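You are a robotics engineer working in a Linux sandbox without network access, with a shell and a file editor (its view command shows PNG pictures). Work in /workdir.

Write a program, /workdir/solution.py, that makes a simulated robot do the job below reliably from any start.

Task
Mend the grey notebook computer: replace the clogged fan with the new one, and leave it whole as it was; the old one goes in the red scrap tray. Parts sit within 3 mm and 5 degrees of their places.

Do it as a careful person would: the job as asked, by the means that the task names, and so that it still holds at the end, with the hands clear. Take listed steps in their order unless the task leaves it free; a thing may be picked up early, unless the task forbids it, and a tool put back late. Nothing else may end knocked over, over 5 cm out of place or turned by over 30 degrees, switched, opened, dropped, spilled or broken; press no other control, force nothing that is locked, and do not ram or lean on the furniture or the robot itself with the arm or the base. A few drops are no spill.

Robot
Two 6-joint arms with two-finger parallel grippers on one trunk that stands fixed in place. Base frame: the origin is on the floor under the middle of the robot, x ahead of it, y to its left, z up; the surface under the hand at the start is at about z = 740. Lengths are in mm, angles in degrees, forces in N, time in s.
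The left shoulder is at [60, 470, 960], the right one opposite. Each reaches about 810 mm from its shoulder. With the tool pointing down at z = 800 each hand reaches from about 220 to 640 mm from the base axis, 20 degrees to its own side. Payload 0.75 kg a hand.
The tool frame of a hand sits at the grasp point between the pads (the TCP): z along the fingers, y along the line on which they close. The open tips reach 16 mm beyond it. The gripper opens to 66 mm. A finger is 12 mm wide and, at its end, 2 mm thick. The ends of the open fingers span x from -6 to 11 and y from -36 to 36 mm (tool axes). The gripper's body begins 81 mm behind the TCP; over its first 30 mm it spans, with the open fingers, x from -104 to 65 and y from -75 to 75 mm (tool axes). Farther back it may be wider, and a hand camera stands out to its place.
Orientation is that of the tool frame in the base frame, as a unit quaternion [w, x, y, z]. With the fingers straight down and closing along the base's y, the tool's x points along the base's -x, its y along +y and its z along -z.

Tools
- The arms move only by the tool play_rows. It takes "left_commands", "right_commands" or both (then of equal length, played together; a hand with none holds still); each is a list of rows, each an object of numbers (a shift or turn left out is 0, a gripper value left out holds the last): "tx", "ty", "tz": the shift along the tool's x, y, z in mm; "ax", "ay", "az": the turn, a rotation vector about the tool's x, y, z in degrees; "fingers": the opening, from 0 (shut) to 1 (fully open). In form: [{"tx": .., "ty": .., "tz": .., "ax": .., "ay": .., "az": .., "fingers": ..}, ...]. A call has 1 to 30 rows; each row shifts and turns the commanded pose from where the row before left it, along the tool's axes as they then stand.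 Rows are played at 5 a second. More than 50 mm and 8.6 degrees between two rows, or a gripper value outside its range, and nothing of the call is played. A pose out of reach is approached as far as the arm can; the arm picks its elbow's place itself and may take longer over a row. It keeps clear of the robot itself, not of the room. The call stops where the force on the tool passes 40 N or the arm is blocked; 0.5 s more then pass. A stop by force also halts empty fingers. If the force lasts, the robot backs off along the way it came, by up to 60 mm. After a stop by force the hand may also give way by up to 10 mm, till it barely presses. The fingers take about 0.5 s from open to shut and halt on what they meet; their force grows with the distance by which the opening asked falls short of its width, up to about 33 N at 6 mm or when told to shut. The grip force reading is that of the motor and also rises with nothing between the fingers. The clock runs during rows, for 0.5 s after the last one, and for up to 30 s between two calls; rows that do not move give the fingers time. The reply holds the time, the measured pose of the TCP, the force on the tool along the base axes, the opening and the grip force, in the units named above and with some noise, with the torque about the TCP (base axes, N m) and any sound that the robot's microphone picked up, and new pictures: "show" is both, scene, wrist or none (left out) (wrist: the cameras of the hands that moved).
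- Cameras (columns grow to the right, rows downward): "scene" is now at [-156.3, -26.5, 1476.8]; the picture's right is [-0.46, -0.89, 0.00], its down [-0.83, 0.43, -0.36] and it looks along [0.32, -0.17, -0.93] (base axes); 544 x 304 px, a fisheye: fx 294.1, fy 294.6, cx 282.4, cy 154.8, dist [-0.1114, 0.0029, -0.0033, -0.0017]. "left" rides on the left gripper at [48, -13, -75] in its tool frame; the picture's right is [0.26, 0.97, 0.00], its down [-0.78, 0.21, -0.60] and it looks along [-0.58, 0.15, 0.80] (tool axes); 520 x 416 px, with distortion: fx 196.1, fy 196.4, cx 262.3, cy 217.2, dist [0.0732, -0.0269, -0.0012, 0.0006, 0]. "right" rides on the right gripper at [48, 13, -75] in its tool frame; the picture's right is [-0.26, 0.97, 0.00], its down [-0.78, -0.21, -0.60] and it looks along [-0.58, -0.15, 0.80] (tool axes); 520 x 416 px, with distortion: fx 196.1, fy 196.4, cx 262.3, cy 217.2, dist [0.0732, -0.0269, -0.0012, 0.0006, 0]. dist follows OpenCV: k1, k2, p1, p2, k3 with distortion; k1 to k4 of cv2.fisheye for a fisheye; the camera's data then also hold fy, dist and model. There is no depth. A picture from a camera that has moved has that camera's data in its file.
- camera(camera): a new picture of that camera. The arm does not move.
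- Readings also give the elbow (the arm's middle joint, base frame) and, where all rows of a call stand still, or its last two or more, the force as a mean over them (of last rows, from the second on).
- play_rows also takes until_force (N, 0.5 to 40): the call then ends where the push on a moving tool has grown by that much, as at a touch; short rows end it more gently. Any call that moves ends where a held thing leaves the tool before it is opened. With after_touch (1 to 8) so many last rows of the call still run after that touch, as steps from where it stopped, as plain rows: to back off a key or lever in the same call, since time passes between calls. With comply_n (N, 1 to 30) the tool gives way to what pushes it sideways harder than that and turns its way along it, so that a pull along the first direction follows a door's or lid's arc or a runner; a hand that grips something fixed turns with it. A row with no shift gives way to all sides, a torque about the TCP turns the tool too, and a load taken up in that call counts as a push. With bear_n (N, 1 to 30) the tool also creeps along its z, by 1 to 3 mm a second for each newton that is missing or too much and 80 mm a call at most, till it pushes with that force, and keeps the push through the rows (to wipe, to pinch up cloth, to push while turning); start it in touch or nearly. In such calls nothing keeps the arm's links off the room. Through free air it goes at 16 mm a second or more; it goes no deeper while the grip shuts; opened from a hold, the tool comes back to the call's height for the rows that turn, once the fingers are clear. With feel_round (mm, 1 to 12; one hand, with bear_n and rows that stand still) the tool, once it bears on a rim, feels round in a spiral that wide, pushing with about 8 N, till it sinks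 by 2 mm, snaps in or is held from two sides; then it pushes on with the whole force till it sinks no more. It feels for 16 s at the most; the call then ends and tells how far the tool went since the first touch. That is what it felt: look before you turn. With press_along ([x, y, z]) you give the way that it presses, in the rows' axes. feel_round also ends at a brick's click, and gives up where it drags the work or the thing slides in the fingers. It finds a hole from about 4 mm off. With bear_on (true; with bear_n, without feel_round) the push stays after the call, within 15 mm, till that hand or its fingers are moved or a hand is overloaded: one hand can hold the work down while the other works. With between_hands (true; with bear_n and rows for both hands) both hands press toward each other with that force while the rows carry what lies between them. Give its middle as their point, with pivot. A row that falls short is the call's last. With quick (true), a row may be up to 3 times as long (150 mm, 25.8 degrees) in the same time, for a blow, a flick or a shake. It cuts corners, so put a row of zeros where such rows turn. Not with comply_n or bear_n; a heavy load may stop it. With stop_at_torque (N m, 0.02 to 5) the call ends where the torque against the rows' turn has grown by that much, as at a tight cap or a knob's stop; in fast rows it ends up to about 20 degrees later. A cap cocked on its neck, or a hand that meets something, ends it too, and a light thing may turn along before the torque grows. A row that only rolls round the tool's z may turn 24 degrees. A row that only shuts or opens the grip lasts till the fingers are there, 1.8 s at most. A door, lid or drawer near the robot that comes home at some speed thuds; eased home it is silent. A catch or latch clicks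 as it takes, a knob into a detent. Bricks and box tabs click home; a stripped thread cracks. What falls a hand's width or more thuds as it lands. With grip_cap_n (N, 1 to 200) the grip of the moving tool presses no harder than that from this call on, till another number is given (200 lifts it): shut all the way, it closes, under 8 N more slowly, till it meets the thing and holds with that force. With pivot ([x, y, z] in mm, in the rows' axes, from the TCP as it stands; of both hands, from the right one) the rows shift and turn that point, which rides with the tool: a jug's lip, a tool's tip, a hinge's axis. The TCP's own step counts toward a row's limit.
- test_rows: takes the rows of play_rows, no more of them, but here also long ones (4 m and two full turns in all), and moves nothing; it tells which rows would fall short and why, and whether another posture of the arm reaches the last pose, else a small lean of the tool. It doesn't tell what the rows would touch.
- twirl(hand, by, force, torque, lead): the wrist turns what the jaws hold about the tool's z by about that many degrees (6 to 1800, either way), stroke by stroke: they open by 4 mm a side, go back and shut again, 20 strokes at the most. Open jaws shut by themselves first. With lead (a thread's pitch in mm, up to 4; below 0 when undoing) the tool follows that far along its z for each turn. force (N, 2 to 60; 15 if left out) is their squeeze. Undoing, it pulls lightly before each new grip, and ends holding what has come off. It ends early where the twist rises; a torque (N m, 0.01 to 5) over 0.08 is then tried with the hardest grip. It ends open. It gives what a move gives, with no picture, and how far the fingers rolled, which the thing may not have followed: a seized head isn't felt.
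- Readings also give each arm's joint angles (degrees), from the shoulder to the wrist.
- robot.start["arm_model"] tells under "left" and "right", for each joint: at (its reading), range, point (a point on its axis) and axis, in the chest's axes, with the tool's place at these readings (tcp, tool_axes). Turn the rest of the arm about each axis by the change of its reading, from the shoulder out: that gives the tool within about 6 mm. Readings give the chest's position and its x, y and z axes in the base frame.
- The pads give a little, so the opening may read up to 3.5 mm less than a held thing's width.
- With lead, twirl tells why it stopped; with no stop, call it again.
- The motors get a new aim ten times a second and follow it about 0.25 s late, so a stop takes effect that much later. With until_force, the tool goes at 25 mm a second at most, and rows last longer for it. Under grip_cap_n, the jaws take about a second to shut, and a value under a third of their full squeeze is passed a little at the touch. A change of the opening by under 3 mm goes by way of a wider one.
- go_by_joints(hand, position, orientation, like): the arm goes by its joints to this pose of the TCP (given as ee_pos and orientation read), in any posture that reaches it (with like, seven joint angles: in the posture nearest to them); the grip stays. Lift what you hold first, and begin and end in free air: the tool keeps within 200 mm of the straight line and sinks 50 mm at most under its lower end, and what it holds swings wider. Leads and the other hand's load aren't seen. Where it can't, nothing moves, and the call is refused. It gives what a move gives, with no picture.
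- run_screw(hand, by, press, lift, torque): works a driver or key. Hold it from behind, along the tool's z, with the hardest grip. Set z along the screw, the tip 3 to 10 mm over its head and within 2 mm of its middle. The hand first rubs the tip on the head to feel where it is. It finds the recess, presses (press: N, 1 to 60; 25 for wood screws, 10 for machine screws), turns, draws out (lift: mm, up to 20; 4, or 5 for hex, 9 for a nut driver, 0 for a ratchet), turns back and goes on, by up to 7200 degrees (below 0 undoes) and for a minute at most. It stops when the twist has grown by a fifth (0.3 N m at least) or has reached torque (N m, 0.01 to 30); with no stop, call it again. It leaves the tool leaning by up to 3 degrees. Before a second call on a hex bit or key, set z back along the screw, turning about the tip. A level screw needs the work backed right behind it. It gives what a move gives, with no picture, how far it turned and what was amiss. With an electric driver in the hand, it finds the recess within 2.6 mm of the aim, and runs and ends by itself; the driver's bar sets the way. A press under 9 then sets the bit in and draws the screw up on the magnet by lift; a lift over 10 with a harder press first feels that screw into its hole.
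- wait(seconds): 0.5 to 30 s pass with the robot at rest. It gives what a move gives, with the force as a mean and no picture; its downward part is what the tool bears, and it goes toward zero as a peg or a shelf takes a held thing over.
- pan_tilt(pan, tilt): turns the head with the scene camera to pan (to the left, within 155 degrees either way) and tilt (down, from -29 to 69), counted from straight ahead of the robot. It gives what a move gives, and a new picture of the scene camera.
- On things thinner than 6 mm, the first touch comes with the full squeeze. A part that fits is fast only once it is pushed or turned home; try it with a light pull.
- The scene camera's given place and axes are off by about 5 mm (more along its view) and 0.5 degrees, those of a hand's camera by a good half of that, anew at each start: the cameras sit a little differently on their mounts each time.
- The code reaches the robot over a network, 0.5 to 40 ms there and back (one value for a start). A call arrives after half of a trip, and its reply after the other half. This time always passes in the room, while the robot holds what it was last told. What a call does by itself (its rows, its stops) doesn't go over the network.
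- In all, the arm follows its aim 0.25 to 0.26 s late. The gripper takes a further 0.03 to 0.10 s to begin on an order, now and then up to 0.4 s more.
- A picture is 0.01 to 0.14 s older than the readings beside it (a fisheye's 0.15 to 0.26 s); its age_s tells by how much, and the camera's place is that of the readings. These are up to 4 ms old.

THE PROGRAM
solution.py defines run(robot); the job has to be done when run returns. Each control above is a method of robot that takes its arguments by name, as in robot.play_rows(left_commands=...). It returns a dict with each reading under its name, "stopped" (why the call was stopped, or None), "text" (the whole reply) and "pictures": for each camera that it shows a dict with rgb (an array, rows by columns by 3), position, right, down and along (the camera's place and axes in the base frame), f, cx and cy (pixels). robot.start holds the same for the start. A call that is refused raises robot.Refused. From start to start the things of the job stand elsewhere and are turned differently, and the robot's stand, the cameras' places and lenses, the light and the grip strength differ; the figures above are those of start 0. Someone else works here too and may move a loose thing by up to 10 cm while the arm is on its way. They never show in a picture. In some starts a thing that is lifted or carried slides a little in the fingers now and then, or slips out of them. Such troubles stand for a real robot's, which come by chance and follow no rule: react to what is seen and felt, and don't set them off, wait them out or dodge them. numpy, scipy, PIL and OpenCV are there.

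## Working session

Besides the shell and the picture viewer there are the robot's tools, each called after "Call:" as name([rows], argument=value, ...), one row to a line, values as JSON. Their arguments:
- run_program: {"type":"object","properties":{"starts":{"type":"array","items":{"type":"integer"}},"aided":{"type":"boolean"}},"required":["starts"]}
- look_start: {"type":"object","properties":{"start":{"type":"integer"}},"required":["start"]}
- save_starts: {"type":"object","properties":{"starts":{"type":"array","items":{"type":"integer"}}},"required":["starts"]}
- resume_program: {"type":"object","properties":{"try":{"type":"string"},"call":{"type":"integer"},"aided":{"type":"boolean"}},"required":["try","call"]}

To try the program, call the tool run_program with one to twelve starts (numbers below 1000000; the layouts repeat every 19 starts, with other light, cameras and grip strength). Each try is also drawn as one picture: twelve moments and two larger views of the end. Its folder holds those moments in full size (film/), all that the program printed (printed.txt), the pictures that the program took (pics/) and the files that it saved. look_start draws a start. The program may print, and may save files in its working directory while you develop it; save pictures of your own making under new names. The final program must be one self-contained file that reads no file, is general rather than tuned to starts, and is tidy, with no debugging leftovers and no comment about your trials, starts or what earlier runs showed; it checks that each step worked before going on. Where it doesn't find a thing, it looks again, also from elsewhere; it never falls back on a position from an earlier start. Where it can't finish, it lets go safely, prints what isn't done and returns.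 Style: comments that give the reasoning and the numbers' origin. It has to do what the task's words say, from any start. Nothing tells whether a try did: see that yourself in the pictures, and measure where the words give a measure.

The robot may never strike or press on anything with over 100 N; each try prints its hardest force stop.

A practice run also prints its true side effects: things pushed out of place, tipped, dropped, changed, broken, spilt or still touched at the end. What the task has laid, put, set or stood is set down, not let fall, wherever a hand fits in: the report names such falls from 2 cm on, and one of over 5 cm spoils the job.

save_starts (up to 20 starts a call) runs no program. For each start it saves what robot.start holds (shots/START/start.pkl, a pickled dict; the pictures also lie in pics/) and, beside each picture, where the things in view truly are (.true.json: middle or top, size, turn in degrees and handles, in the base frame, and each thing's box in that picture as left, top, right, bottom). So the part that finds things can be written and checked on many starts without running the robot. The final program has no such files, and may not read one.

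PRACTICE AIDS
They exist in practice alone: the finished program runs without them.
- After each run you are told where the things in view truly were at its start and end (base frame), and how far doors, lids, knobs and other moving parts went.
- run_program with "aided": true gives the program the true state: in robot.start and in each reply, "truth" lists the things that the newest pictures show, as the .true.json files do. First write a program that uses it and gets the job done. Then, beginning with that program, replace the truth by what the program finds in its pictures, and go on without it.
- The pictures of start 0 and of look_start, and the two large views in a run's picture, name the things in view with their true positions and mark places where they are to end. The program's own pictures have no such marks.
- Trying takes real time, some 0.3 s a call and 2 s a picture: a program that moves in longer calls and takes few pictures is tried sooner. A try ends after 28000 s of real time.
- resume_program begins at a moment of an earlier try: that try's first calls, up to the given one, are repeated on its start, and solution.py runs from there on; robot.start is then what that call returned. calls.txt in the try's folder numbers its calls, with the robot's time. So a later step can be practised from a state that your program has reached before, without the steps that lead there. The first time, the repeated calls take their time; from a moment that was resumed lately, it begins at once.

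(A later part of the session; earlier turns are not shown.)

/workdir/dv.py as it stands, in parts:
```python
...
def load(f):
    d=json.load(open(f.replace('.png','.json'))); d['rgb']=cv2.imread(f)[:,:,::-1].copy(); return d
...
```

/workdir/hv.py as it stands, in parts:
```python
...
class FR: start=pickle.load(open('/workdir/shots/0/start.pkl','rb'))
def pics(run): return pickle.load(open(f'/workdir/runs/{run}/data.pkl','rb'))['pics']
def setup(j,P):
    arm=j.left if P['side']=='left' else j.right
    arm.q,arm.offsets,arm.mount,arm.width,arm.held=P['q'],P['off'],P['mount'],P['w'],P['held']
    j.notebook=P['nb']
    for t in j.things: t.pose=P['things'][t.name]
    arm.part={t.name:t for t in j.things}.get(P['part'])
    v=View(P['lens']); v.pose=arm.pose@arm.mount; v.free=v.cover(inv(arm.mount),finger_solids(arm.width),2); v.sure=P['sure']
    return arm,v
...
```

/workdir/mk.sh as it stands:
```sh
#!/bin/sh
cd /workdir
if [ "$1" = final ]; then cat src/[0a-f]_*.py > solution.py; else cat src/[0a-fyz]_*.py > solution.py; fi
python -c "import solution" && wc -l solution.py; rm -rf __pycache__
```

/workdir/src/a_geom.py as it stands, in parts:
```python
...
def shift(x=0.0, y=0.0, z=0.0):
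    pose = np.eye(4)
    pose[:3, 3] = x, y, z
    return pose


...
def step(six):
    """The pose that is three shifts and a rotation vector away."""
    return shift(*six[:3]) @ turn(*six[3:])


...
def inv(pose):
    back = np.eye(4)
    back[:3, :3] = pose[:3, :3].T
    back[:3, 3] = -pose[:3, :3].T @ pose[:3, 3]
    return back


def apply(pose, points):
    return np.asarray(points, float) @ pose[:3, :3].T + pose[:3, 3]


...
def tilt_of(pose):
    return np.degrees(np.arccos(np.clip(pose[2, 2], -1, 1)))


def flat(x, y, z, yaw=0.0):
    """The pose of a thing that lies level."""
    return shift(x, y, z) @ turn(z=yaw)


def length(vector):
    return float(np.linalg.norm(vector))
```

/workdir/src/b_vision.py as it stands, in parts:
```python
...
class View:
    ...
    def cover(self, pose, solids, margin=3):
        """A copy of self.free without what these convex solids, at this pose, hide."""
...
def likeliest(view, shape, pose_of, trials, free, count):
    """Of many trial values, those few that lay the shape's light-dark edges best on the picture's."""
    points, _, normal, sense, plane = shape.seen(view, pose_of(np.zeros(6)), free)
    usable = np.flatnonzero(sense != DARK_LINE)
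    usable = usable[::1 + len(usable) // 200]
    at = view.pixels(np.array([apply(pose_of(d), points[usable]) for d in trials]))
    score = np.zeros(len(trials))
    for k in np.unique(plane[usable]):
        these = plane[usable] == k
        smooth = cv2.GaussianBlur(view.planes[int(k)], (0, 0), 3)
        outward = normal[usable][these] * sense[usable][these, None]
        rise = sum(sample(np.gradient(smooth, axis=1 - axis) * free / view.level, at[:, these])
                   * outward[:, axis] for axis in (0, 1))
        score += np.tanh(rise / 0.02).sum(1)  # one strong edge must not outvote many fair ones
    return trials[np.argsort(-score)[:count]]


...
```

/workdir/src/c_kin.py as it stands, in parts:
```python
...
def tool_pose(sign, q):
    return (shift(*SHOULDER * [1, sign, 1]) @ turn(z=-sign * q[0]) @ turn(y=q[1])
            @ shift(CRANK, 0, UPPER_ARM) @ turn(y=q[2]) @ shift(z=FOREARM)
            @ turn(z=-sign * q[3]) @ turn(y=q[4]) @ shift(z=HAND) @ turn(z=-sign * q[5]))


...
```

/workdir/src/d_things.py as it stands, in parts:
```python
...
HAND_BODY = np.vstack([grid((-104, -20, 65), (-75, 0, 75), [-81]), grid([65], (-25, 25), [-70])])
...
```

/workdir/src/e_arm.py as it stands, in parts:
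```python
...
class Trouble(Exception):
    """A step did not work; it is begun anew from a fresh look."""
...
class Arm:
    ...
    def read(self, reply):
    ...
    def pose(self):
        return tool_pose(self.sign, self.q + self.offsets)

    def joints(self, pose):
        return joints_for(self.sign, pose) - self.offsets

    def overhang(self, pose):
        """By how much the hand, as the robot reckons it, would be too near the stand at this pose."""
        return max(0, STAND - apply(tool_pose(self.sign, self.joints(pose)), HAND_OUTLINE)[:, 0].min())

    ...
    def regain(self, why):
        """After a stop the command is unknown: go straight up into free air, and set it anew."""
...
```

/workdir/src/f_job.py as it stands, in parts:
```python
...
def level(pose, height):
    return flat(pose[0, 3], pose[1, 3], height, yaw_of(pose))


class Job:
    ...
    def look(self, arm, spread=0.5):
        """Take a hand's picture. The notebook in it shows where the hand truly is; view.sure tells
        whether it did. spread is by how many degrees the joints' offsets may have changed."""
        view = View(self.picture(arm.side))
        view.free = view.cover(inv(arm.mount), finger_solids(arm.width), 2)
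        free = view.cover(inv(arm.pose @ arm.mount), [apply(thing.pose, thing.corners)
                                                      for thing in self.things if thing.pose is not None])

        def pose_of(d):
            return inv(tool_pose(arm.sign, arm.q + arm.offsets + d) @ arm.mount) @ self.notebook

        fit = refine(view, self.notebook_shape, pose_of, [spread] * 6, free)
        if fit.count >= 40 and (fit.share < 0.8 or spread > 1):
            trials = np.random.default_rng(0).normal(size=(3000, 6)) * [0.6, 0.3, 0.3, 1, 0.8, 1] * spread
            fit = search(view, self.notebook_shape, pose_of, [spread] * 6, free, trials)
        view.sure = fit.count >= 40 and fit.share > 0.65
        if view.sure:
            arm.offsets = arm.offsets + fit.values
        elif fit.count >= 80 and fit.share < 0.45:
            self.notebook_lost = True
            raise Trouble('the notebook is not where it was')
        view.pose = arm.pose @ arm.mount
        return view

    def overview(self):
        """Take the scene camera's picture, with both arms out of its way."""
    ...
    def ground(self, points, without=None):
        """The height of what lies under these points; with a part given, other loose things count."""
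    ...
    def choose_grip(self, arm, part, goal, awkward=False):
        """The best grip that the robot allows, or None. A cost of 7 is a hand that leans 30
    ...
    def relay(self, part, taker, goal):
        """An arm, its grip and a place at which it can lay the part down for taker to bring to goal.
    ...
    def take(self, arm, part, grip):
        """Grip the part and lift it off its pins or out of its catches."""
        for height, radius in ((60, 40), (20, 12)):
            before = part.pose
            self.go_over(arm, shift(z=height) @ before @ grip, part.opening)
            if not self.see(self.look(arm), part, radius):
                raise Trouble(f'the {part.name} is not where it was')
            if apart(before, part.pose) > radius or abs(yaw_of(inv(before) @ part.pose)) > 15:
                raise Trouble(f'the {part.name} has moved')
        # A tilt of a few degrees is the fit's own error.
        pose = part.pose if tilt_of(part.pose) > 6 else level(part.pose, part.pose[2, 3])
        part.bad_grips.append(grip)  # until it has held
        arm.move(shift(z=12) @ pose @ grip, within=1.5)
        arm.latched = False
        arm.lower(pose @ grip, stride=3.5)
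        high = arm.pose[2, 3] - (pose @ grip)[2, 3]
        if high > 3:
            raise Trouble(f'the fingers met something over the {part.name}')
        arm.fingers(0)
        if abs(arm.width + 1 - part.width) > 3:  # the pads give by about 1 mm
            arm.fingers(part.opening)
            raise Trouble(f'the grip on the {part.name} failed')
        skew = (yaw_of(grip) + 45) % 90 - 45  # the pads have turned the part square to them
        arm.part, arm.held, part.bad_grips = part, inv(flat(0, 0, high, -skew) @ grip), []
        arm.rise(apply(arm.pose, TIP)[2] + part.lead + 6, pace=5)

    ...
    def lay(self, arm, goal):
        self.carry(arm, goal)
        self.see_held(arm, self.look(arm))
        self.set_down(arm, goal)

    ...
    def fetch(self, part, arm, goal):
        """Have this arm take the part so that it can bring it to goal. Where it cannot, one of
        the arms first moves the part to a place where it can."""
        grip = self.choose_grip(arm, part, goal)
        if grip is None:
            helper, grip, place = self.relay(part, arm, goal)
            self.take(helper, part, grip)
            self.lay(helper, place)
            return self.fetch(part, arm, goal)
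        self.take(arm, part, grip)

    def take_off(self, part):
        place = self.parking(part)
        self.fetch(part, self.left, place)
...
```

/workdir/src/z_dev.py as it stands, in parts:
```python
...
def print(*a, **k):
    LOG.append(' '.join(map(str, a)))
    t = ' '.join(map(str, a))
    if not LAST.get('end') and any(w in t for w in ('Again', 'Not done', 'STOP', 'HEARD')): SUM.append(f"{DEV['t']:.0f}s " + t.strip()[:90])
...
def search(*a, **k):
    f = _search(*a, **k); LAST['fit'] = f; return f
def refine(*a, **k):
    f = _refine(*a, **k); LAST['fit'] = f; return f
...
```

```bash
cd /workdir; awk '{ if ($(NF)>1.5 || $(NF-3)>1.5 || $(NF-6)>1.5) print }' /tmp/o
```

```text
018_start36 61 fan clamp 3.5 refine 0.30 6.6 old 1.00 1.8 wide 1.00 1.8 three 1.00 1.8
018_start38 197 new fan 9.0 refine 0.43 6.0 old 0.96 0.3 wide 0.56 4.6 three 0.56 4.6
018_start40 62 fan clamp 1.4 refine 0.44 3.4 old 0.99 0.9 wide 0.99 0.9 three 0.85 5.6
018_start40 212 fan clamp 3.6 refine 0.90 3.2 old 0.90 3.2 wide 0.90 3.2 three 0.90 3.2
018_start35 58 fan clamp 4.4 refine 0.42 7.3 old 0.94 1.3 wide 0.86 3.7 three 0.94 1.3
018_start39 258 fan clamp 8.3 refine 0.65 7.6 old 0.75 6.7 wide 0.96 0.0 three 0.96 0.0
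018_start43 277 service hatch 8.9 refine 0.88 2.6 old 0.88 2.6 wide 0.88 2.6 three 0.88 2.6
```

```bash
cd /workdir; cat > t19.py <<'E'
import sys
exec(open('hv.py').read())
cv2.setNumThreads(1)
j=Job(FR)
half=int(sys.argv[1]); perturb=float(sys.argv[2])
rng=np.random.default_rng(5+half)
runs=sorted(x.split('/')[-1] for x in glob.glob('runs/018_*'))[half::2]
def locate(view,pose_of,free,spread=.5):
    fit = refine(view, j.notebook_shape, pose_of, [spread] * 6, free); hist=[fit.share]
    dice = np.random.default_rng(0)
    for width in (1, 2, 1.5):
        if fit.count < 40 or fit.share > 0.92: break
        trials = dice.normal(size=(3000, 6)) * [0.6, 0.4, 0.5, 1, 0.8, 1] * spread * width
        other = search(view, j.notebook_shape, pose_of, [spread] * 6, free, trials); hist.append(other.share)
        if other.count >= 40 and other.share > fit.share + 0.04: fit = other
    return fit,hist
for run in runs:
    Ps=pics(run)
    for i,P in enumerate(Ps):
        if i<4: continue
        prev=[p for p in Ps[:i] if p['side']==P['side']][-1]
        if prev is Ps[1] or prev is Ps[3]: continue
        arm,view=setup(j,P)
        free = view.cover(inv(arm.pose @ arm.mount), [apply(t.pose, t.corners) for t in j.things if t.pose is not None])
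        true=arm.pose
        def pose_of(d): return inv(tool_pose(arm.sign, arm.q + arm.offsets + d) @ arm.mount) @ j.notebook
        if perturb:
            f0=refine(view,j.notebook_shape,pose_of,[.5]*6,free)
            if f0.count<70 or f0.share<.9 or not P['part']: continue
            arm.offsets=P['off']+rng.normal(size=6)*[.4,.35,.45,.5,.5,.5]*perturb
        else: arm.offsets=prev['off']
        e0=length(arm.pose[:3,3]-true[:3,3])
        f,h=locate(view,pose_of,free)
        e=length(tool_pose(arm.sign,arm.q+arm.offsets+f.values)[:3,3]-true[:3,3])
        if f.count>=40: print(run,i,P['part'],f'{e0:.1f}',np.round(np.array(h)*100),f.count,f'{f.share:.2f} {e:.1f}',flush=True)
E
time (python t19.py 0 0 > /tmp/o0 & python t19.py 1 0 > /tmp/o1; wait); cat /tmp/o0 /tmp/o1 > /tmp/o; wc -l /tmp/o; awk '$NF>0.9' /tmp/o
```

```text
286 /tmp/o
018_start36 31 new fan 0.0 [58. 59. 65. 59.] 100 0.65 5.6
018_start36 32 new fan 0.6 [77. 79. 99.] 84 0.99 4.6
018_start40 33 fan clamp 0.6 [90. 97.] 136 0.97 1.2
real	2m57.973s
user	5m44.311s
sys	0m2.349s
```

```bash
cd /workdir; time (python t19.py 0 1 > /tmp/o0 & python t19.py 1 1 > /tmp/o1; wait); cat /tmp/o0 /tmp/o1 > /tmp/o; wc -l /tmp/o; awk '$NF>1.2' /tmp/o
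```

```text
108 /tmp/o
018_start34 22 new fan 7.3 [57. 92. 92. 92.] 172 0.92 1.4
018_start36 14 clogged fan 4.0 [91. 93. 91. 91.] 70 0.91 4.1
018_start38 10 fan clamp 4.0 [76. 99.] 82 0.99 1.8
018_start35 10 fan clamp 3.7 [78. 95.] 88 0.95 1.6
018_start37 31 fan clamp 9.3 [81. 81. 81. 82.] 140 0.81 6.9
018_start43 27 new fan 7.0 [55. 70. 70. 70.] 139 0.70 7.4
real	1m59.462s
user	3m35.814s
sys	0m1.766s
```

```bash
cd /workdir; python - <<'E'
p='src/b_vision.py'; s=open(p).read()
old="""    return trials[np.argsort(-score)[:count]]
"""
new="""    picks = []
    for _ in range(count):
        picks.append(np.argmax(score))
        apart = np.abs(np.sum((at - at[picks[-1]]) * normal[usable], -1)).mean(1)
        score[apart < 2.5] = -np.inf  # within so few pixels they would all end in the same fit
    return trials[picks]
"""
assert old in s
open(p,'w').write(s.replace(old,new))
E
time (python t19.py 0 1 > /tmp/o0 & python t19.py 1 1 > /tmp/o1; wait); cat /tmp/o0 /tmp/o1 > /tmp/o; wc -l /tmp/o; awk '$NF>1.2' /tmp/o; python t17.py
```

```text
108 /tmp/o
018_start34 22 new fan 7.3 [57. 91. 91. 92.] 172 0.91 1.4
018_start36 14 clogged fan 4.0 [91. 91. 91. 91.] 70 0.91 4.1
018_start38 10 fan clamp 4.0 [76. 99.] 82 0.99 1.8
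018_start35 10 fan clamp 3.7 [78. 95.] 88 0.95 1.6
29 [ 1.1  0.1 -0.4 -2.8  2.2 -1.3] truth approx [ 0.7  0.4 -0.8 -2.7  1.9 -1.5]
 refine [ 0.1  0.1  0.2 -0.2 -0.1  0.3] 113 0.72
 from truth [-0.3  0.5 -0.4 -0.1 -0.2 -0.1] 101 0.98
 search 0.5 [-0.3  0.5 -0.4 -0.1 -0.2 -0.1] 101 0.98 1.8
 search 1 [-0.4  0.5 -0.5 -0.1 -0.1 -0.1] 101 0.99 1.67
 search 2 [-0.4  0.5 -0.6 -0.  -0.1 -0.1] 101 0.99 2.06
30 [ 1.1  0.2 -0.2 -2.9  2.1 -1. ] truth approx [ 0.7  0.4 -0.8 -2.7  1.9 -1.5]
 refine [-0.  -0.   0.1  0.2 -0.2 -0. ] 104 0.59
 from truth [-0.4  0.3 -0.6  0.1 -0.2 -0.3] 85 0.96
 search 0.5 [-0.3 -0.6  0.4  0.1  0.4 -0.2] 100 0.75 1.12
 search 1 [-0.3 -0.7  0.6  0.1  0.2 -0.3] 99 0.78 1.49
 search 2 [ 0.7 -0.8  1.4 -1.8 -1.5  1.7] 91 0.76 1.29
31 [ 1.1  0.2 -0.2 -2.9  2.1 -1. ] truth approx [ 0.7  0.4 -0.8 -2.7  1.9 -1.5]
 refine [ 0.  -0.1  0.2  0.1 -0.2 -0.1] 102 0.58
 from truth [-0.4  0.3 -0.6  0.  -0.2 -0.4] 81 1.0
 search 0.5 [-0.4  0.3 -0.6  0.  -0.2 -0.4] 81 1.0 1.1
 search 1 [-0.4  0.4 -0.7  0.1 -0.1 -0.5] 81 1.0 2.0
 search 2 [-0.5 -1.1  1.2  0.4 -0.5 -0.6] 100 0.81 1.84
32 [ 1.1  0.2 -0.2 -2.9  2.1 -1. ] truth approx [ 0.7  0.4 -0.8 -2.7  1.9 -1.5]
 refine [ 0.  -0.1  0.2 -0.1 -0.3  0.2] 83 0.77
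 from truth [-0.4  0.2 -0.4  0.1 -0.3 -0.4] 84 0.99
 search 0.5 [-0.4  0.2 -0.4  0.1 -0.3 -0.4] 84 0.99 1.32
 search 1 [-0.4  0.2 -0.5  0.2 -0.3 -0.6] 84 1.0 1.69
 search 2 [-0.4  0.2 -0.5  0.3 -0.3 -0.6] 84 1.0 1.68
real	1m51.957s
user	3m28.933s
sys	0m1.672s
```

```bash
cd /workdir; cp -r src old/src_v4; python - <<'E'
p='src/f_job.py'; s=open(p).read()
def rep(a,b):
    global s
    assert s.count(a)==1,(a,s.count(a))
    s=s.replace(a,b)
rep("""        if fit.count >= 40 and (fit.share < 0.8 or spread > 1):
            trials = np.random.default_rng(0).normal(size=(3000, 6)) * [0.6, 0.3, 0.3, 1, 0.8, 1] * spread
            fit = search(view, self.notebook_shape, pose_of, [spread] * 6, free, trials)
""","""        # The bay's stepped rim can hold a fit some mm off its place, so any but a near perfect
        # one has to stand up to a search. The wrist's offsets change most.
        dice = np.random.default_rng(0)
        for width in (1, 2, 1.5):
            if fit.count >= 40 and fit.share < 0.92:
                trials = dice.normal(size=(3000, 6)) * [0.6, 0.4, 0.5, 1, 0.8, 1] * spread * width
                other = search(view, self.notebook_shape, pose_of, [spread] * 6, free, trials)
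                if other.count >= 40 and other.share > fit.share + 0.04:
                    fit = other
""")
rep("""        # A tilt of a few degrees is the fit's own error.
        pose = part.pose if tilt_of(part.pose) > 6 else level(part.pose, part.pose[2, 3])
""","""        pose = part.pose
        if tilt_of(pose) < 6:  # so little is the fit's own error, as is a height some mm under the ground
            pose = level(pose, np.clip(self.ground(pose[:3, 3]), pose[2, 3], pose[2, 3] + 4))
""")
rep("""        if grip is None:
            helper, grip, place = self.relay(part, arm, goal)
            self.take(helper, part, grip)
            self.lay(helper, place)
            return self.fetch(part, arm, goal)
        self.take(arm, part, grip)
""","""        if grip is None:
            helper, grip, place = self.relay(part, arm, goal)
            self.take(helper, part, grip)
            self.lay(helper, place)
            grip = self.choose_grip(arm, part, goal)
        if grip is None:
            raise Trouble(f'the {part.name} still lies ill for the {arm.side} hand')
        self.take(arm, part, grip)
""")
open(p,'w').write(s)
E
./mk.sh; awk '/TAKE right new fan/{f=1} f{print}' runs/016_start25/log.txt | cut -c1-200 | head -30; grep -n survey runs/016_start25/log.txt; ls runs/016_start25; sed -n '125,160p' runs/016_start25/calls.txt | cut -c1-120
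```

```text
1394 solution.py
 114   190s TAKE right new fan at [ 253.5 -187.7  739.8    0.    -0.1  125.3] grip yaw 90 lean 0
 118   207s  look#16 right [ 252.8 -186.8  819.1] share 0.95 n 21 UNSURE [-0.34  0.03 -0.44  0.74  1.45 -3.27]
 118   207s   see new fan True share 1.00 n 114 [est-true [2.5 1.2 1.4] yaw -0.7 tilt 0.9/0 true(nb) [ -83. -264.  -33.]]
 120   209s  look#17 right [ 252.5 -187.6  780.6] share 0.00 n 0 UNSURE [-0.34  0.03 -0.44  0.74  1.45 -3.27]
 120   209s   see new fan False share 0.00 n 0 [est-true [47.5 66.2  1.4] yaw -5.7 tilt 0.9/0 true(nb) [-128. -329.  -33.]]
Again: the new fan is not where it was
 126   224s  look#18 right [ 264.1 -182.7  831.5] share 0.92 n 25 UNSURE [-0.34  0.03 -0.44  0.74  1.45 -3.27]
 126   224s   see new fan False share 0.00 n 0 [est-true [49.6 70.2  1.4] yaw -5.7 tilt 0.0/0 true(nb) [-130. -333.  -33.]]
 128   227s  look#19 right [ 263.2 -191.5  906.6] share 0.99 n 87 sure [-0.37 -0.27 -0.17  0.44  1.63 -3.24]
 128   227s   see new fan True share 0.98 n 114 [est-true [-0.3 -1.   2.5] yaw 0.5 tilt 0.5/0 true(nb) [-130. -333.  -33.]]
   test: right hand would fall short: row 6 (row 6: the arm would meet the robot's body; short by 99.0 mm and 0.0 degre
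   test: right hand would fall short: row 6 (row 6: the arm would meet the robot's body; short by 95.0 mm and 0.0 degre
   test: right hand would fall short: row 6 (row 6: the arm would meet the robot's body; short by 96.0 mm and 0.0 degre
   test: right hand would fall short: row 6 (row 6: the arm would meet the robot's body; short by 100.0 mm and 0.0 degr
   test: right hand would fall short: row 6 (row 6: the arm would meet the robot's body; short by 99.0 mm and 0.0 degre
   test: right hand would fall short: row 6 (row 6: the arm would meet the robot's body; short by 96.0 mm and 0.0 degre
   test: right hand would fall short: row 6 (row 6: the arm would meet the robot's body; short by 91.0 mm and 0.0 degre
   test: right hand would fall short: row 6 (row 6: the arm would meet the robot's body; short by 97.0 mm and 0.0 degre
   test: right hand would fall short: row 6 (row 6: the arm would meet the robot's body; short by 101.0 mm and 0.0 degr
   test: right hand would fall short: row 6 (row 6: the arm would meet the robot's body; short by 100.0 mm and 0.0 degr
   test: right hand would fall short: row 6 (row 6: the arm would meet the robot's body; short by 99.0 mm and 0.0 degre
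   test: right hand would fall short: row 6 (row 6: the arm would meet the robot's body; short by 95.0 mm and 0.0 degre
   test: right hand would fall short: row 6 (row 6: the arm would meet the robot's body; short by 96.0 mm and 0.0 degre
   test: right hand would fall short: row 6 (row 6: the arm would meet the robot's body; short by 100.0 mm and 0.0 degr
   test: right hand would fall short: row 6 (row 6: the arm would meet the robot's body; short by 99.0 mm and 0.0 degre
   test: right hand would fall short: row 6 (row 6: the arm would meet the robot's body; short by 96.0 mm and 0.0 degre
   test: right hand would fall short: row 6 (row 6: the arm would meet the robot's body; short by 91.0 mm and 0.0 degre
   test: right hand would fall short: row 6 (row 6: the arm would meet the robot's body; short by 97.0 mm and 0.0 degre
   test: right hand would fall short: row 6 (row 6: the arm would meet the robot's body; short by 101.0 mm and 0.0 degr
   test: right hand would fall short: row 6 (row 6: the arm would meet the robot's body; short by 100.0 mm and 0.0 degr
9:  14    35s survey [337.5  75.8 778.    0.    0.   -0.3] [ 1.1  0.3  0.2 -4.   0.4 -0.8] [-0.2 -0.1 -0.1  0.6  1.1 -3.1] [-1.6  3.5 -2.   0.1 -0.3 -0. ]
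calls.txt
data.pkl
film
film.png
log.txt
pics
printed.txt
solution.py
125 224.1 s play_rows
126 224.1 s camera
127 226.6 s play_rows
128 226.6 s camera
129 230.6 s play_rows
130 230.7 s camera
131 235.4 s test_rows
132 235.6 s test_rows
133 235.6 s test_rows
134 235.7 s test_rows
135 235.7 s test_rows
136 235.7 s test_rows
137 235.8 s test_rows
138 235.8 s test_rows
139 235.8 s test_rows
140 235.8 s test_rows
141 235.9 s test_rows
142 235.9 s test_rows
143 236.1 s test_rows
144 236.1 s test_rows
145 236.1 s test_rows
146 236.2 s test_rows
147 236.2 s test_rows
148 236.2 s test_rows
149 236.3 s test_rows
150 236.3 s test_rows
151 236.3 s test_rows
152 236.4 s test_rows
153 236.4 s test_rows
154 236.5 s test_rows
155 236.6 s test_rows
156 236.6 s test_rows
157 236.6 s test_rows
158 236.7 s test_rows
159 236.7 s test_rows
160 236.7 s test_rows
```

```bash
cd /workdir; cat > mkres.py <<'E'
# python mkres.py RUN CALL SKIPSTEPS [extra.py] -> src/y_resume.py restores the Job's state at that call
import sys,pickle,re,numpy as np
run,call,skip=sys.argv[1],int(sys.argv[2]),int(sys.argv[3])
D=pickle.load(open(f'runs/{run}/data.pkl','rb'))
Ps=[p for p in D['pics'] if p['n']<=call]; P=Ps[-1]
things={k:(None if v is None else v.tolist()) for k,v in P['things'].items()}
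if 'seen' in P and P['seen'][2]: things[P['seen'][0]]=P['seen'][1].tolist()
arms={s:[p for p in Ps if p['side']==s][-1] for s in ('left','right')}
se=[float(x) for x in re.findall(r'survey .*\[([^\]]*)\]\s*$',open(f'runs/{run}/log.txt').read(),re.M)[0].split()]
open('src/y_resume.py','w').write(f'''

# ---- development only: resume
def _restore(j):
    j.notebook=np.array({P['nb'].tolist()}); j.scene_error=step({se})
    T={things}
    for t in j.things: t.pose=np.array(T[t.name])
    A={ {s:(a['off'].tolist(),a['mount'].tolist()) for s,a in arms.items()} }
    for arm in j.arms:
        arm.offsets,arm.mount=map(np.array,A[arm.side])
        arm.aim=arm.q-arm.sag
        try: arm.regain('')
        except Trouble: pass
    j.overview()
Job.survey=_restore
_attempt=Job.attempt; _count=[0]
def _att(j,action,*parts):
    _count[0]+=1
    if 1<_count[0]<={skip}: return True
    return _attempt(j,action,*parts)
Job.attempt=_att
'''+(open(sys.argv[4]).read() if len(sys.argv)>4 else ''))
E
python mkres.py 016_start25 120 4; ./mk.sh
```

```text
1415 solution.py
```

Call:
resume_program(try="016_start25", call=120, aided=true)

```text
start 25: the program ran to its end; ended at 429 s after 116 calls; force stops 2, the hardest at 44 N; side effects: none; picture: runs/019_start25/film.png
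truly, at the start (base frame, mm): new fan middle [257.0, -189.0, 745.0], turned 36.0 degrees; service hatch middle [375.0, 0.0, 782.0], turned -90.0 degrees; red scrap tray top [410.0, -350.0, 744.0], turned -90.0 degrees; grey notebook computer middle [340.0, 75.0, 764.0], turned -90.0 degrees; red scrap tray middle [410.0, -350.0, 754.0], turned -90.0 degrees; leaflet middle [613.0, 46.0, 873.0], turned -80.0 degrees
truly, at the end (base frame, mm): new fan middle [292.0, -153.0, 745.0], turned -35.0 degrees; fan clamp middle [464.0, 323.0, 745.0], turned -90.0 degrees; service hatch middle [347.0, 381.0, 746.0], turned -89.0 degrees; clogged fan middle [410.0, -349.0, 749.0], turned -90.0 degrees; red scrap tray top [410.0, -350.0, 744.0], turned -90.0 degrees; red scrap tray middle [410.0, -350.0, 754.0], turned -90.0 degrees; blue test mainboard middle [430.0, -830.0, 765.0], turned -90.0 degrees; grey notebook computer middle [341.0, 77.0, 764.0], turned -90.0 degrees
249s Again: the new fan is not where it was | 322s STOP 45 stopped in row 19 (right hand): the force on the tool passed its limit at 44 N (th | 324s Again: the right arm was stopped: stopped in row 19 (right hand): the force on the tool pa | 335s STOP 53 stopped in row 7 (right hand): the force on the tool passed its limit at 40 N (the | 339s Again: the right arm was stopped: stopped in row 7 (right hand): the force on the tool pas | 355s Again: something lies where the new fan is to go | 371s Again: something lies where the new fan is to go | 387s Again: something lies where the new fan is to go | 403s Again: something lies where the new fan is to go | 419s Again: something lies where the new fan is to go | 429s Not done: fit the new fan; refit the fan clamp; refit the hatch
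```

```bash
cd /workdir; cut -c1-330 runs/019_start25/log.txt | head -70
```

```text
   9   226s survey [337.5  75.8 778.    0.    0.   -0.3] [ 0.8  0.4 -0.4 -3.9  1.1 -1.3] [-0.3  0.  -0.4  0.7  1.4 -3.3] [-1.6  3.5 -2.   0.1 -0.3  0. ]
  13   226s TAKE right new fan at [ 255.6 -186.5  740.9   -0.6   -0.9  125. ] grip yaw 90 lean 0
  17   249s  look#0 right [ 253.  -188.4  821.2] share 0.68 n 22 UNSURE [-0.34  0.03 -0.44  0.74  1.45 -3.27]
  17   249s   see new fan False share 0.00 n 0 [est-true [49.5 70.2  1.4] yaw -5.7 tilt 0.9/0 true(nb) [-130. -333.  -33.]]
Again: the new fan is not where it was
  23   264s  look#1 right [ 264.8 -185.5  832.6] share 0.90 n 20 UNSURE [-0.34  0.03 -0.44  0.74  1.45 -3.27]
  23   264s   see new fan False share 0.00 n 0 [est-true [49.6 70.2  1.4] yaw -5.7 tilt 0.0/0 true(nb) [-130. -333.  -33.]]
  25   266s  look#2 right [ 264.5 -191.7  905.3] share 1.00 n 86 sure [-0.38 -0.23 -0.2   0.41  1.58 -3.26]
  25   266s   see new fan True share 0.98 n 114 [est-true [-0.  -1.1  2.5] yaw 0.4 tilt 0.7/0 true(nb) [-130. -333.  -33.]]
   test: right hand would fall short: row 6 (row 6: the arm would meet the robot's body; short by 8.0 mm and 0.0 degree
  31   271s TAKE right new fan at [ 205.6 -257.7  742.     0.1    0.8  131.1] grip yaw -90 lean 30
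  34   306s  look#3 right [ 221.4 -242.9  820.3] share 0.00 n 0 UNSURE [-0.38 -0.23 -0.2   0.41  1.58 -3.26]
  34   306s   see new fan True share 0.97 n 114 [est-true [ 1.3 -1.3  2.5] yaw 0.4 tilt 0.2/0 true(nb) [-130. -333.  -33.]]
  36   308s  look#4 right [ 222.2 -244.6  779.5] share 0.00 n 0 UNSURE [-0.38 -0.23 -0.2   0.41  1.58 -3.26]
  36   308s   see new fan True share 0.96 n 114 [est-true [ 1.4 -1.7  1.4] yaw 0.2 tilt 1.3/0 true(nb) [-130. -333.  -33.]]
  41   313s   lower right None end [-0.1  0.7 -0.9] rot [ 0.1 -0.2 -0.3] | (-0.2 -0.1 11.8 2) (0.8 0.7 7.8 2) (-0.8 -0.9 3.9 2) (-1.7 -1.5 1.1 2) (-0.1 0.7 -0.9 2)
  42   315s   fingers right 0 -> 52.9
  43   317s LAY right new fan [277.1   1.1 778.    0.    0.   -0.3]
   STOP 45 stopped in row 19 (right hand): the force on the tool passed its limit at 44 N (the readings are from after the stop); the commanded pose is now the measured one
Again: the right arm was stopped: stopped in row 19 (right hand): the force on the tool passed its limit at 44 N (the readings are from after the stop); the commanded pose is now the measured one
  50   328s LAY right new fan [ 265.  -160.   740.     0.     0.    62.9]
  52   333s  look#5 right [ 280.4 -169.5  814.5] share 0.66 n 29 UNSURE [-0.38 -0.23 -0.2   0.41  1.58 -3.26]
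  52   333s   held True new fan share 0.97 n 105 [ -5.   -0.2  -2.8   0.2 -26.8   0.2] [est-true [2.3 1.1 1.8] yaw -0.3 tilt 27.0/28 true(nb) [ -70. -241.   20.]]
   STOP 53 stopped in row 7 (right hand): the force on the tool passed its limit at 40 N (the readings are from after the stop); the commanded pose is now the measured one
Again: the right arm was stopped: stopped in row 7 (right hand): the force on the tool passed its limit at 40 N (the readings are from after the stop); the commanded pose is now the measured one
  60   343s LAY right new fan [ 265.  -160.   740.     0.     0.    63.1]
  62   347s  look#6 right [ 279.6 -171.4  808.8] share 0.99 n 69 sure [-0.39 -0.06 -0.01 -0.01  1.65 -3.46]
  62   347s   held True new fan share 0.83 n 105 [ 0.2  0.1 -0.5  0.1 -1.7 -0.5] [est-true [ 2.1 -1.6 -0. ] yaw 0.3 tilt 2.0/1 true(nb) [ -75. -238.   24.]]
  67   355s   lower right None end [ 2.7  5.4 26.7] rot [-1.3  0.6 -1.3] | (2.7 5.4 26.7 34)
Again: something lies where the new fan is to go
  71   360s LAY right new fan [ 270.  -160.   740.     0.     0.    61.8]
  73   364s  look#7 right [ 286.2 -169.4  810.3] share 0.96 n 81 sure [-0.34 -0.05 -0.13 -0.11  1.67 -3.55]
  73   364s   held True new fan share 0.84 n 105 [-0.1 -0.  -0.   0.  -0.1 -0.1] [est-true [ 2.  -2.  -0.1] yaw 1.3 tilt 0.6/1 true(nb) [ -68. -235.   26.]]
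  78   371s   lower right None end [ 2.7  4.4 27.5] rot [-1.1  0.7 -1.4] | (2.7 4.4 27.5 34)
Again: something lies where the new fan is to go
  82   376s LAY right new fan [ 275.  -160.   740.     0.     0.    60.4]
  84   381s  look#8 right [ 293.6 -168.3  810.2] share 0.99 n 92 sure [-0.29 -0.17 -0.19 -0.29  1.69 -3.41]
  84   381s   held True new fan share 0.85 n 105 [-0.1 -0.   0.  -0.1  0.3  0.1] [est-true [ 2.5 -1.5  0.8] yaw 1.0 tilt 0.4/1 true(nb) [ -61. -234.   25.]]
  89   387s   lower right None end [ 4.6  5.6 26.5] rot [-1.1  0.2 -1.6] | (4.6 5.6 26.5 30)
Again: something lies where the new fan is to go
  93   393s LAY right new fan [ 280.  -160.   740.     0.     0.    58.8]
  95   397s  look#9 right [ 295.5 -170.7  809.1] share 0.99 n 96 sure [-0.24 -0.25 -0.26 -0.46  1.57 -3.25]
  95   397s   held True new fan share 0.90 n 105 [-0.1 -0.   0.1  0.2  0.6  0.3] [est-true [ 2.7 -1.4  1.5] yaw 1.2 tilt 0.3/1 true(nb) [ -59. -236.   23.]]
 100   403s   lower right None end [ 3.7  3.9 26.3] rot [-1.3  0.8 -1.6] | (3.7 3.9 26.3 31)
Again: something lies where the new fan is to go
 104   408s LAY right new fan [ 285.  -160.   740.     0.     0.    57.3]
 106   412s  look#10 right [ 301.2 -170.9  812.5] share 1.00 n 112 sure [-0.27 -0.32 -0.22 -0.45  1.64 -3.22]
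 106   412s   held True new fan share 0.94 n 105 [-0.2 -0.   0.2  0.   0.3  0.2] [est-true [ 2.6 -2.1  1.7] yaw 0.5 tilt 0.4/1 true(nb) [ -53. -235.   26.]]
 111   419s   lower right None end [ 4.7  4.  25.8] rot [-1.1  0.7 -1.3] | (4.7 4.0 25.8 29)
Again: something lies where the new fan is to go
 111   419s   lower right None end [0. 0. 0.] rot [0. 0. 0.] | (0.0 0.0 0.0 29)
 112   420s    relax [ 305.2 -165.4  779.1] [-9.3 -5.7 28.9] [-4.5 -1.8  1.2]
 113   422s   fingers right 66 -> 66.1
Not done: fit the new fan; refit the fan clamp; refit the hatch
```

View /workdir/runs/019_start25/film.png

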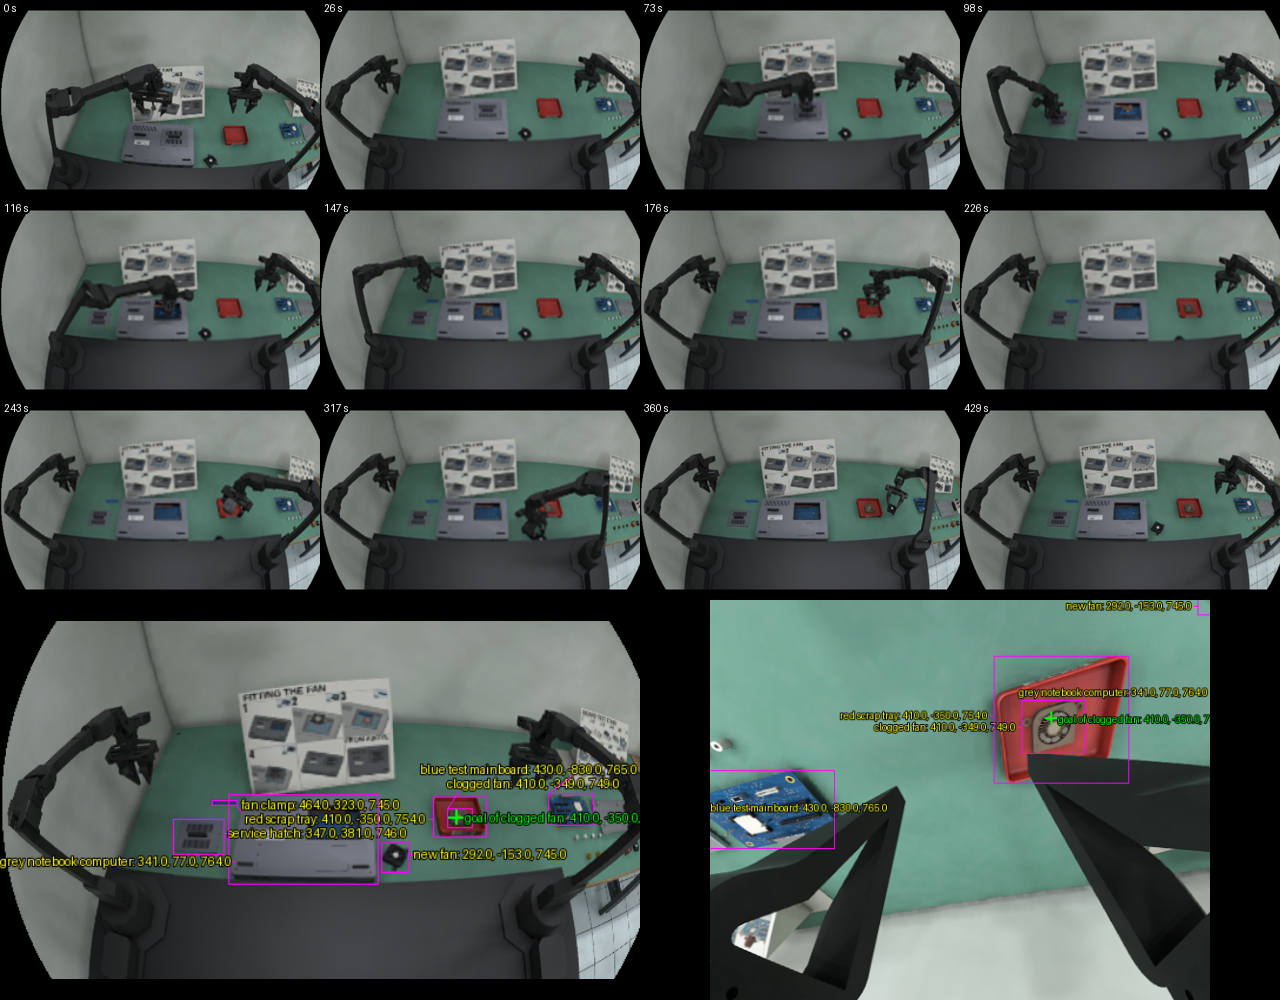

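```bash
cd /workdir; cat > t20.py <<'E'
import sys
exec(open('hv.py').read())
D=pickle.load(open(f'runs/{sys.argv[1]}/data.pkl','rb'))
a,b=int(sys.argv[2]),int(sys.argv[3])
for m in D['moves']:
    if a<=m['n']<=b:
        body=apply(m['pose'],HAND_BODY); k=body[:,2].argmin()
        print(m['n'],m['side'][0],'tcp',m['pose'][:3,3],'z',np.round(m['pose'][:3,2],2),'q',m['q'],'F',m['w'][:3],'lowest body',body[k],HAND_BODY[k], 'goal',None if m['goal'] is None else m['goal'][:3,3])
E
python t20.py 019_start25 41 70; sed -n '160,180p' runs/019_start25/calls.txt; ls runs/019_start25/pics runs/019_start25/film
```

```text
41 r tcp [ 221.8 -244.9  757.4] z [-0.4 -0.3 -0.9] q [ 51.1  32.4 114.9   5.2  61.    9.5] F [-1.5 -2.5  2. ] lowest body [ 272.1 -103.   776. ] [-104.   75.  -81.] goal [ 221.9 -245.6  758.3]
42 r tcp [ 222.  -244.9  757.3] z [-0.4 -0.3 -0.9] q [ 51.1  32.4 114.9   5.1  61.1   9.4] F [-3.5 -4.2  3.9] lowest body [ 271.9 -102.9  775.9] [-104.   75.  -81.] goal None
43 r tcp [ 221.5 -245.7  778.1] z [-0.4 -0.3 -0.9] q [ 51.1  29.2 115.1   4.9  64.3   9.9] F [ 2.7  3.5 -5.1] lowest body [ 271.7 -103.7  795.9] [-104.   75.  -81.] goal [ 222.  -244.9  780.3]
44 r tcp [ 221.2 -247.2  814.2] z [-0.4 -0.3 -0.9] q [ 51.   23.7 115.1   4.6  70.   10.1] F [ 0.5  0.5 -4. ] lowest body [ 270.6 -104.9  831.6] [-104.   75.  -81.] goal [ 221.5 -245.7  814.4]
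48 r tcp [ 377.  -478.8  814.7] z [-0.4  0.2 -0.9] q [ -7.4  28.2 106.4   9.8  72.9  17.7] F [-6.1  0.5  1. ] lowest body [ 458.1 -605.7  832.8] [-104.  -75.  -81.] goal [ 377.3 -478.9  814.4]
51 r tcp [ 280.4 -169.5  814.5] z [-0.4  0.2 -0.9] q [ 40.1  27.2 108.2  30.5  60.3  50.5] F [-4.4 -4.   0.7] lowest body [ 430.6 -160.5  833.1] [-104.   75.  -81.] goal [ 282.3 -168.9  814.4]
58 r tcp [ 377.6 -479.   809.3] z [-0.7  0.4 -0.6] q [-10.1  46.1  88.   14.1 100.   15.3] F [-7.4  1.1  1.8] lowest body [ 454.  -602.6  765.9] [-104.  -75.  -81.] goal [ 376.5 -478.2  810.6]
61 r tcp [ 281.2 -169.2  810.6] z [-0.7  0.4 -0.6] q [31.7 40.5 99.9 45.5 80.3 36.3] F [-4.7 -3.9  2.1] lowest body [ 359.  -292.1  767.8] [-104.  -75.  -81.] goal [ 281.5 -168.2  810.6]
63 r tcp [ 283.5 -164.1  778.1] z [-0.8  0.4 -0.5] q [31.7 46.5 96.9 47.5 79.3 36. ] F [-21.  -10.9  30.7] lowest body [ 427.4 -157.4  730.5] [-104.   75.  -81.] goal [ 281.3 -168.3  763.7]
64 r tcp [ 284.  -163.3  778.7] z [-0.8  0.4 -0.5] q [31.7 46.6 96.5 47.5 79.7 36.6] F [-17.2 -11.8  30.2] lowest body [ 427.5 -157.   730.2] [-104.   75.  -81.] goal [ 281.3 -168.3  763.7]
65 r tcp [ 284.  -163.1  778.7] z [-0.8  0.4 -0.5] q [31.7 46.6 96.5 47.6 79.7 36.7] F [-11.   -7.2  29.8] lowest body [ 427.5 -157.1  730.1] [-104.   75.  -81.] goal [ 281.3 -168.3  763.7]
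66 r tcp [ 284.2 -162.9  778.4] z [-0.8  0.4 -0.5] q [31.7 46.6 96.5 47.6 79.5 36.8] F [-9.  -4.1 33.8] lowest body [ 427.8 -157.2  730. ] [-104.   75.  -81.] goal [ 281.3 -168.3  763.7]
67 r tcp [ 284.1 -162.9  778.3] z [-0.8  0.4 -0.5] q [31.7 46.6 96.6 47.6 79.5 36.6] F [-9.2 -4.4 33.8] lowest body [ 427.7 -157.   730.1] [-104.   75.  -81.] goal [ 281.3 -168.3  763.7]
68 r tcp [ 284.8 -162.3  807.2] z [-0.8  0.4 -0.5] q [31.5 42.3 98.1 47.9 81.2 37.4] F [ 5.8  3.7 -5.4] lowest body [ 428.9 -155.6  760.4] [-104.   75.  -81.] goal [ 283.9 -163.1  809.7]
69 r tcp [ 377.  -478.2  811.8] z [-0.8  0.4 -0.5] q [-10.4  46.6  87.2  15.3 101.6  16.4] F [-7.2  1.2  1.2] lowest body [ 450.  -602.7  765. ] [-104.  -75.  -81.] goal [ 376.1 -478.6  809.7]
160 312.2 s play_rows
161 313.2 s play_rows
162 314.7 s play_rows
163 316.9 s play_rows
164 318.1 s play_rows
165 322.4 s play_rows
166 323.5 s play_rows
167 324.3 s go_by_joints
168 328.5 s play_rows
169 328.5 s camera
170 328.7 s test_rows
171 332.7 s play_rows
172 332.7 s camera
173 335.2 s play_rows
174 336.4 s play_rows
175 337.5 s play_rows
176 338.6 s play_rows
177 339.4 s go_by_joints
178 343.2 s play_rows
179 343.2 s camera
180 343.4 s test_rows
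runs/019_start25/film:
00_0s.png
01_26s.png
02_73s.png
03_98s.png
04_116s.png
05_147s.png
06_176s.png
07_226s.png
08_243s.png
09_317s.png
10_360s.png
11_429s.png

runs/019_start25/pics:
144_right.json
144_right.png
155_scene.json
155_scene.png
156_scene.json
156_scene.png
164_right.json
164_right.png
171_right.json
171_right.png
173_right.json
173_right.png
175_scene.json
175_scene.png
183_right.json
183_right.png
185_right.json
185_right.png
199_scene.json
199_scene.png
202_right.json
202_right.png
209_scene.json
209_scene.png
212_right.json
212_right.png
220_scene.json
220_scene.png
223_right.json
223_right.png
231_scene.json
231_scene.png
234_right.json
234_right.png
242_scene.json
242_scene.png
245_right.json
245_right.png
253_scene.json
253_scene.png
256_right.json
256_right.png
```

```bash
cd /workdir; cat > t21.py <<'E'
exec(open('hv.py').read())
D=pickle.load(open('runs/019_start25/data.pkl','rb'))
j=Job(FR); P=D['pics'][4]; arm,v=setup(j,P)
m=[m for m in D['moves'] if m['n']==44][0]; arm.q=m['q']; arm.offsets=m['off']
fan=j.new_fan; held=inv(fan.grip(0,0,-90,30))
pose=flat(277.1,1.1,798,-0.3)@inv(held)
start,begin,goal=arm.pose,arm.q,arm.joints(pose); way=pose[:3,3]-start[:3,3]
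count = 1 + int(1.3 * max(length(way) / 30, np.abs(goal - begin)[3:].max() / 6))
print(begin,goal,count)
for k,share in enumerate((1 - np.cos(np.pi * np.arange(1, count + 1) / count)) / 2):
    there = tool_pose(arm.sign, begin + share * (goal - begin) + arm.offsets); there[:3, 3] = start[:3, 3] + share * way
    c=apply(there@held,fan.corners); b=apply(there,HAND_BODY)
    print(k,there[:3,3],'over',round(arm.overhang(there)),'tilt',round(tilt_of(there@held)),'fan low',c[c[:,2].argmin()],'body low',b[b[:,2].argmin()], arm.joints(shift(x=arm.overhang(there))@there))
E
python t21.py
```

```text
[ 51.   23.7 115.1   4.6  70.   10.1] [ 59.3  29.6 103.5  36.2  23.8 122.2] 25
0 [ 221.4 -246.3  814.2] over 0 tilt 0 fan low [ 224.8 -208.   796.7] body low [ 271.9 -104.4  831.9] [ 51.   23.7 115.1   4.7  69.8  10.6]
1 [ 222.  -243.5  814.2] over 0 tilt 1 fan low [ 166.1 -254.5  796.2] body low [ 275.7 -102.9  832.8] [ 51.1  23.6 114.9   5.1  69.5  11.9]
2 [ 223.1 -238.9  814.3] over 0 tilt 2 fan low [ 167.1 -247.6  795.1] body low [ 281.9 -100.6  834.2] [ 51.2  23.6 114.6   5.6  68.8  14. ]
3 [ 224.6 -232.6  814.3] over 0 tilt 3 fan low [ 168.7 -238.1  793.8] body low [290.4 -97.7 836.4] [ 51.2  23.5 114.2   6.4  68.   16.9]
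4 [ 226.5 -224.6  814.3] over 0 tilt 5 fan low [ 170.9 -226.1  792.2] body low [300.9 -94.8 839.2] [ 51.4  23.3 113.7   7.3  66.8  20.7]
5 [ 228.7 -215.1  814.4] over 0 tilt 7 fan low [ 174.  -211.8  790.6] body low [313.  -92.3 842.6] [ 51.5  23.2 113.2   8.5  65.4  25.1]
6 [ 231.3 -204.3  814.4] over 0 tilt 8 fan low [ 177.9 -195.4  788.9] body low [326.3 -90.5 846.6] [ 51.7  23.2 112.6   9.8  63.7  30.2]
7 [ 234.1 -192.3  814.5] over 0 tilt 10 fan low [ 182.9 -177.3  787.5] body low [340.1 -90.1 850.9] [ 51.9  23.1 112.1  11.3  61.7  35.9]
8 [ 237.2 -179.2  814.5] over 0 tilt 12 fan low [ 189.  -157.8  786.3] body low [353.7 -91.2 855.4] [ 52.2  23.1 111.5  12.9  59.5  42.1]
9 [ 240.5 -165.4  814.6] over 0 tilt 13 fan low [ 196.3 -137.5  785.6] body low [366.5 -94.  859.6] [ 52.5  23.2 110.9  14.7  57.   48.6]
10 [ 243.9 -151.   814.7] over 0 tilt 14 fan low [ 204.6 -116.7  785.4] body low [377.6 -98.5 863.3] [ 52.9  23.4 110.3  16.5  54.3  55.5]
11 [ 247.3 -136.2  814.8] over 0 tilt 15 fan low [ 196.7 -147.4  785. ] body low [ 338.9 -246.6  864.1] [ 53.4  23.6 109.7  18.4  51.4  62.5]
12 [ 250.9 -121.4  814.8] over 0 tilt 14 fan low [ 199.3 -124.4  784.6] body low [ 325.  -244.9  862.2] [ 53.8  24.  109.1  20.3  48.4  69.6]
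13 [ 254.3 -106.6  814.9] over 0 tilt 14 fan low [ 203.  -101.4  784.7] body low [ 309.6 -240.7  859.3] [ 54.4  24.4 108.6  22.3  45.3  76.6]
14 [257.7 -92.2 815. ] over 0 tilt 13 fan low [207.5 -79.  785.3] body low [ 293.6 -233.9  855.6] [ 55.   24.9 108.   24.3  42.2  83.4]
15 [261.  -78.4 815. ] over 0 tilt 12 fan low [212.7 -57.6 786.5] body low [ 277.5 -224.6  851.6] [ 55.6  25.5 107.4  26.2  39.2  90. ]
16 [264.1 -65.3 815.1] over 0 tilt 10 fan low [218.5 -37.8 787.9] body low [ 262.1 -213.5  847.6] [ 56.2  26.1 106.8  28.   36.3  96.2]
17 [266.9 -53.3 815.2] over 0 tilt 8 fan low [224.4 -19.8 789.6] body low [ 248. -201.  844.] [ 56.8  26.7 106.2  29.8  33.6 101.8]
18 [269.5 -42.5 815.2] over 0 tilt 7 fan low [230.3  -4.  791.4] body low [ 235.4 -188.   840.8] [ 57.4  27.4 105.6  31.4  31.2 107. ]
19 [271.7 -33.  815.2] over 0 tilt 5 fan low [235.9   9.5 793.2] body low [ 224.8 -175.4  838.3] [ 58.   28.  105.1  32.8  29.  111.5]
20 [273.6 -25.  815.3] over 0 tilt 3 fan low [240.8  20.6 794.8] body low [ 216.2 -163.8  836.4] [ 58.4  28.5 104.6  34.   27.2 115.2]
21 [275.1 -18.7 815.3] over 0 tilt 2 fan low [244.8  29.2 796.2] body low [ 209.6 -154.1  835. ] [ 58.8  29.  104.1  34.9  25.7 118.2]
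22 [276.2 -14.1 815.3] over 0 tilt 1 fan low [247.8  35.3 797.2] body low [ 205.  -146.7  834.1] [ 59.1  29.3 103.8  35.6  24.7 120.4]
23 [276.8 -11.3 815.4] over 0 tilt 0 fan low [249.7  39.  797.8] body low [ 202.3 -142.1  833.7] [ 59.3  29.5 103.6  36.   24.  121.7]
24 [277.  -10.4 815.4] over 0 tilt 0 fan low [249.9 -37.8 798. ] body low [ 201.4 -140.5  833.5] [ 59.3  29.6 103.5  36.2  23.8 122.2]
```

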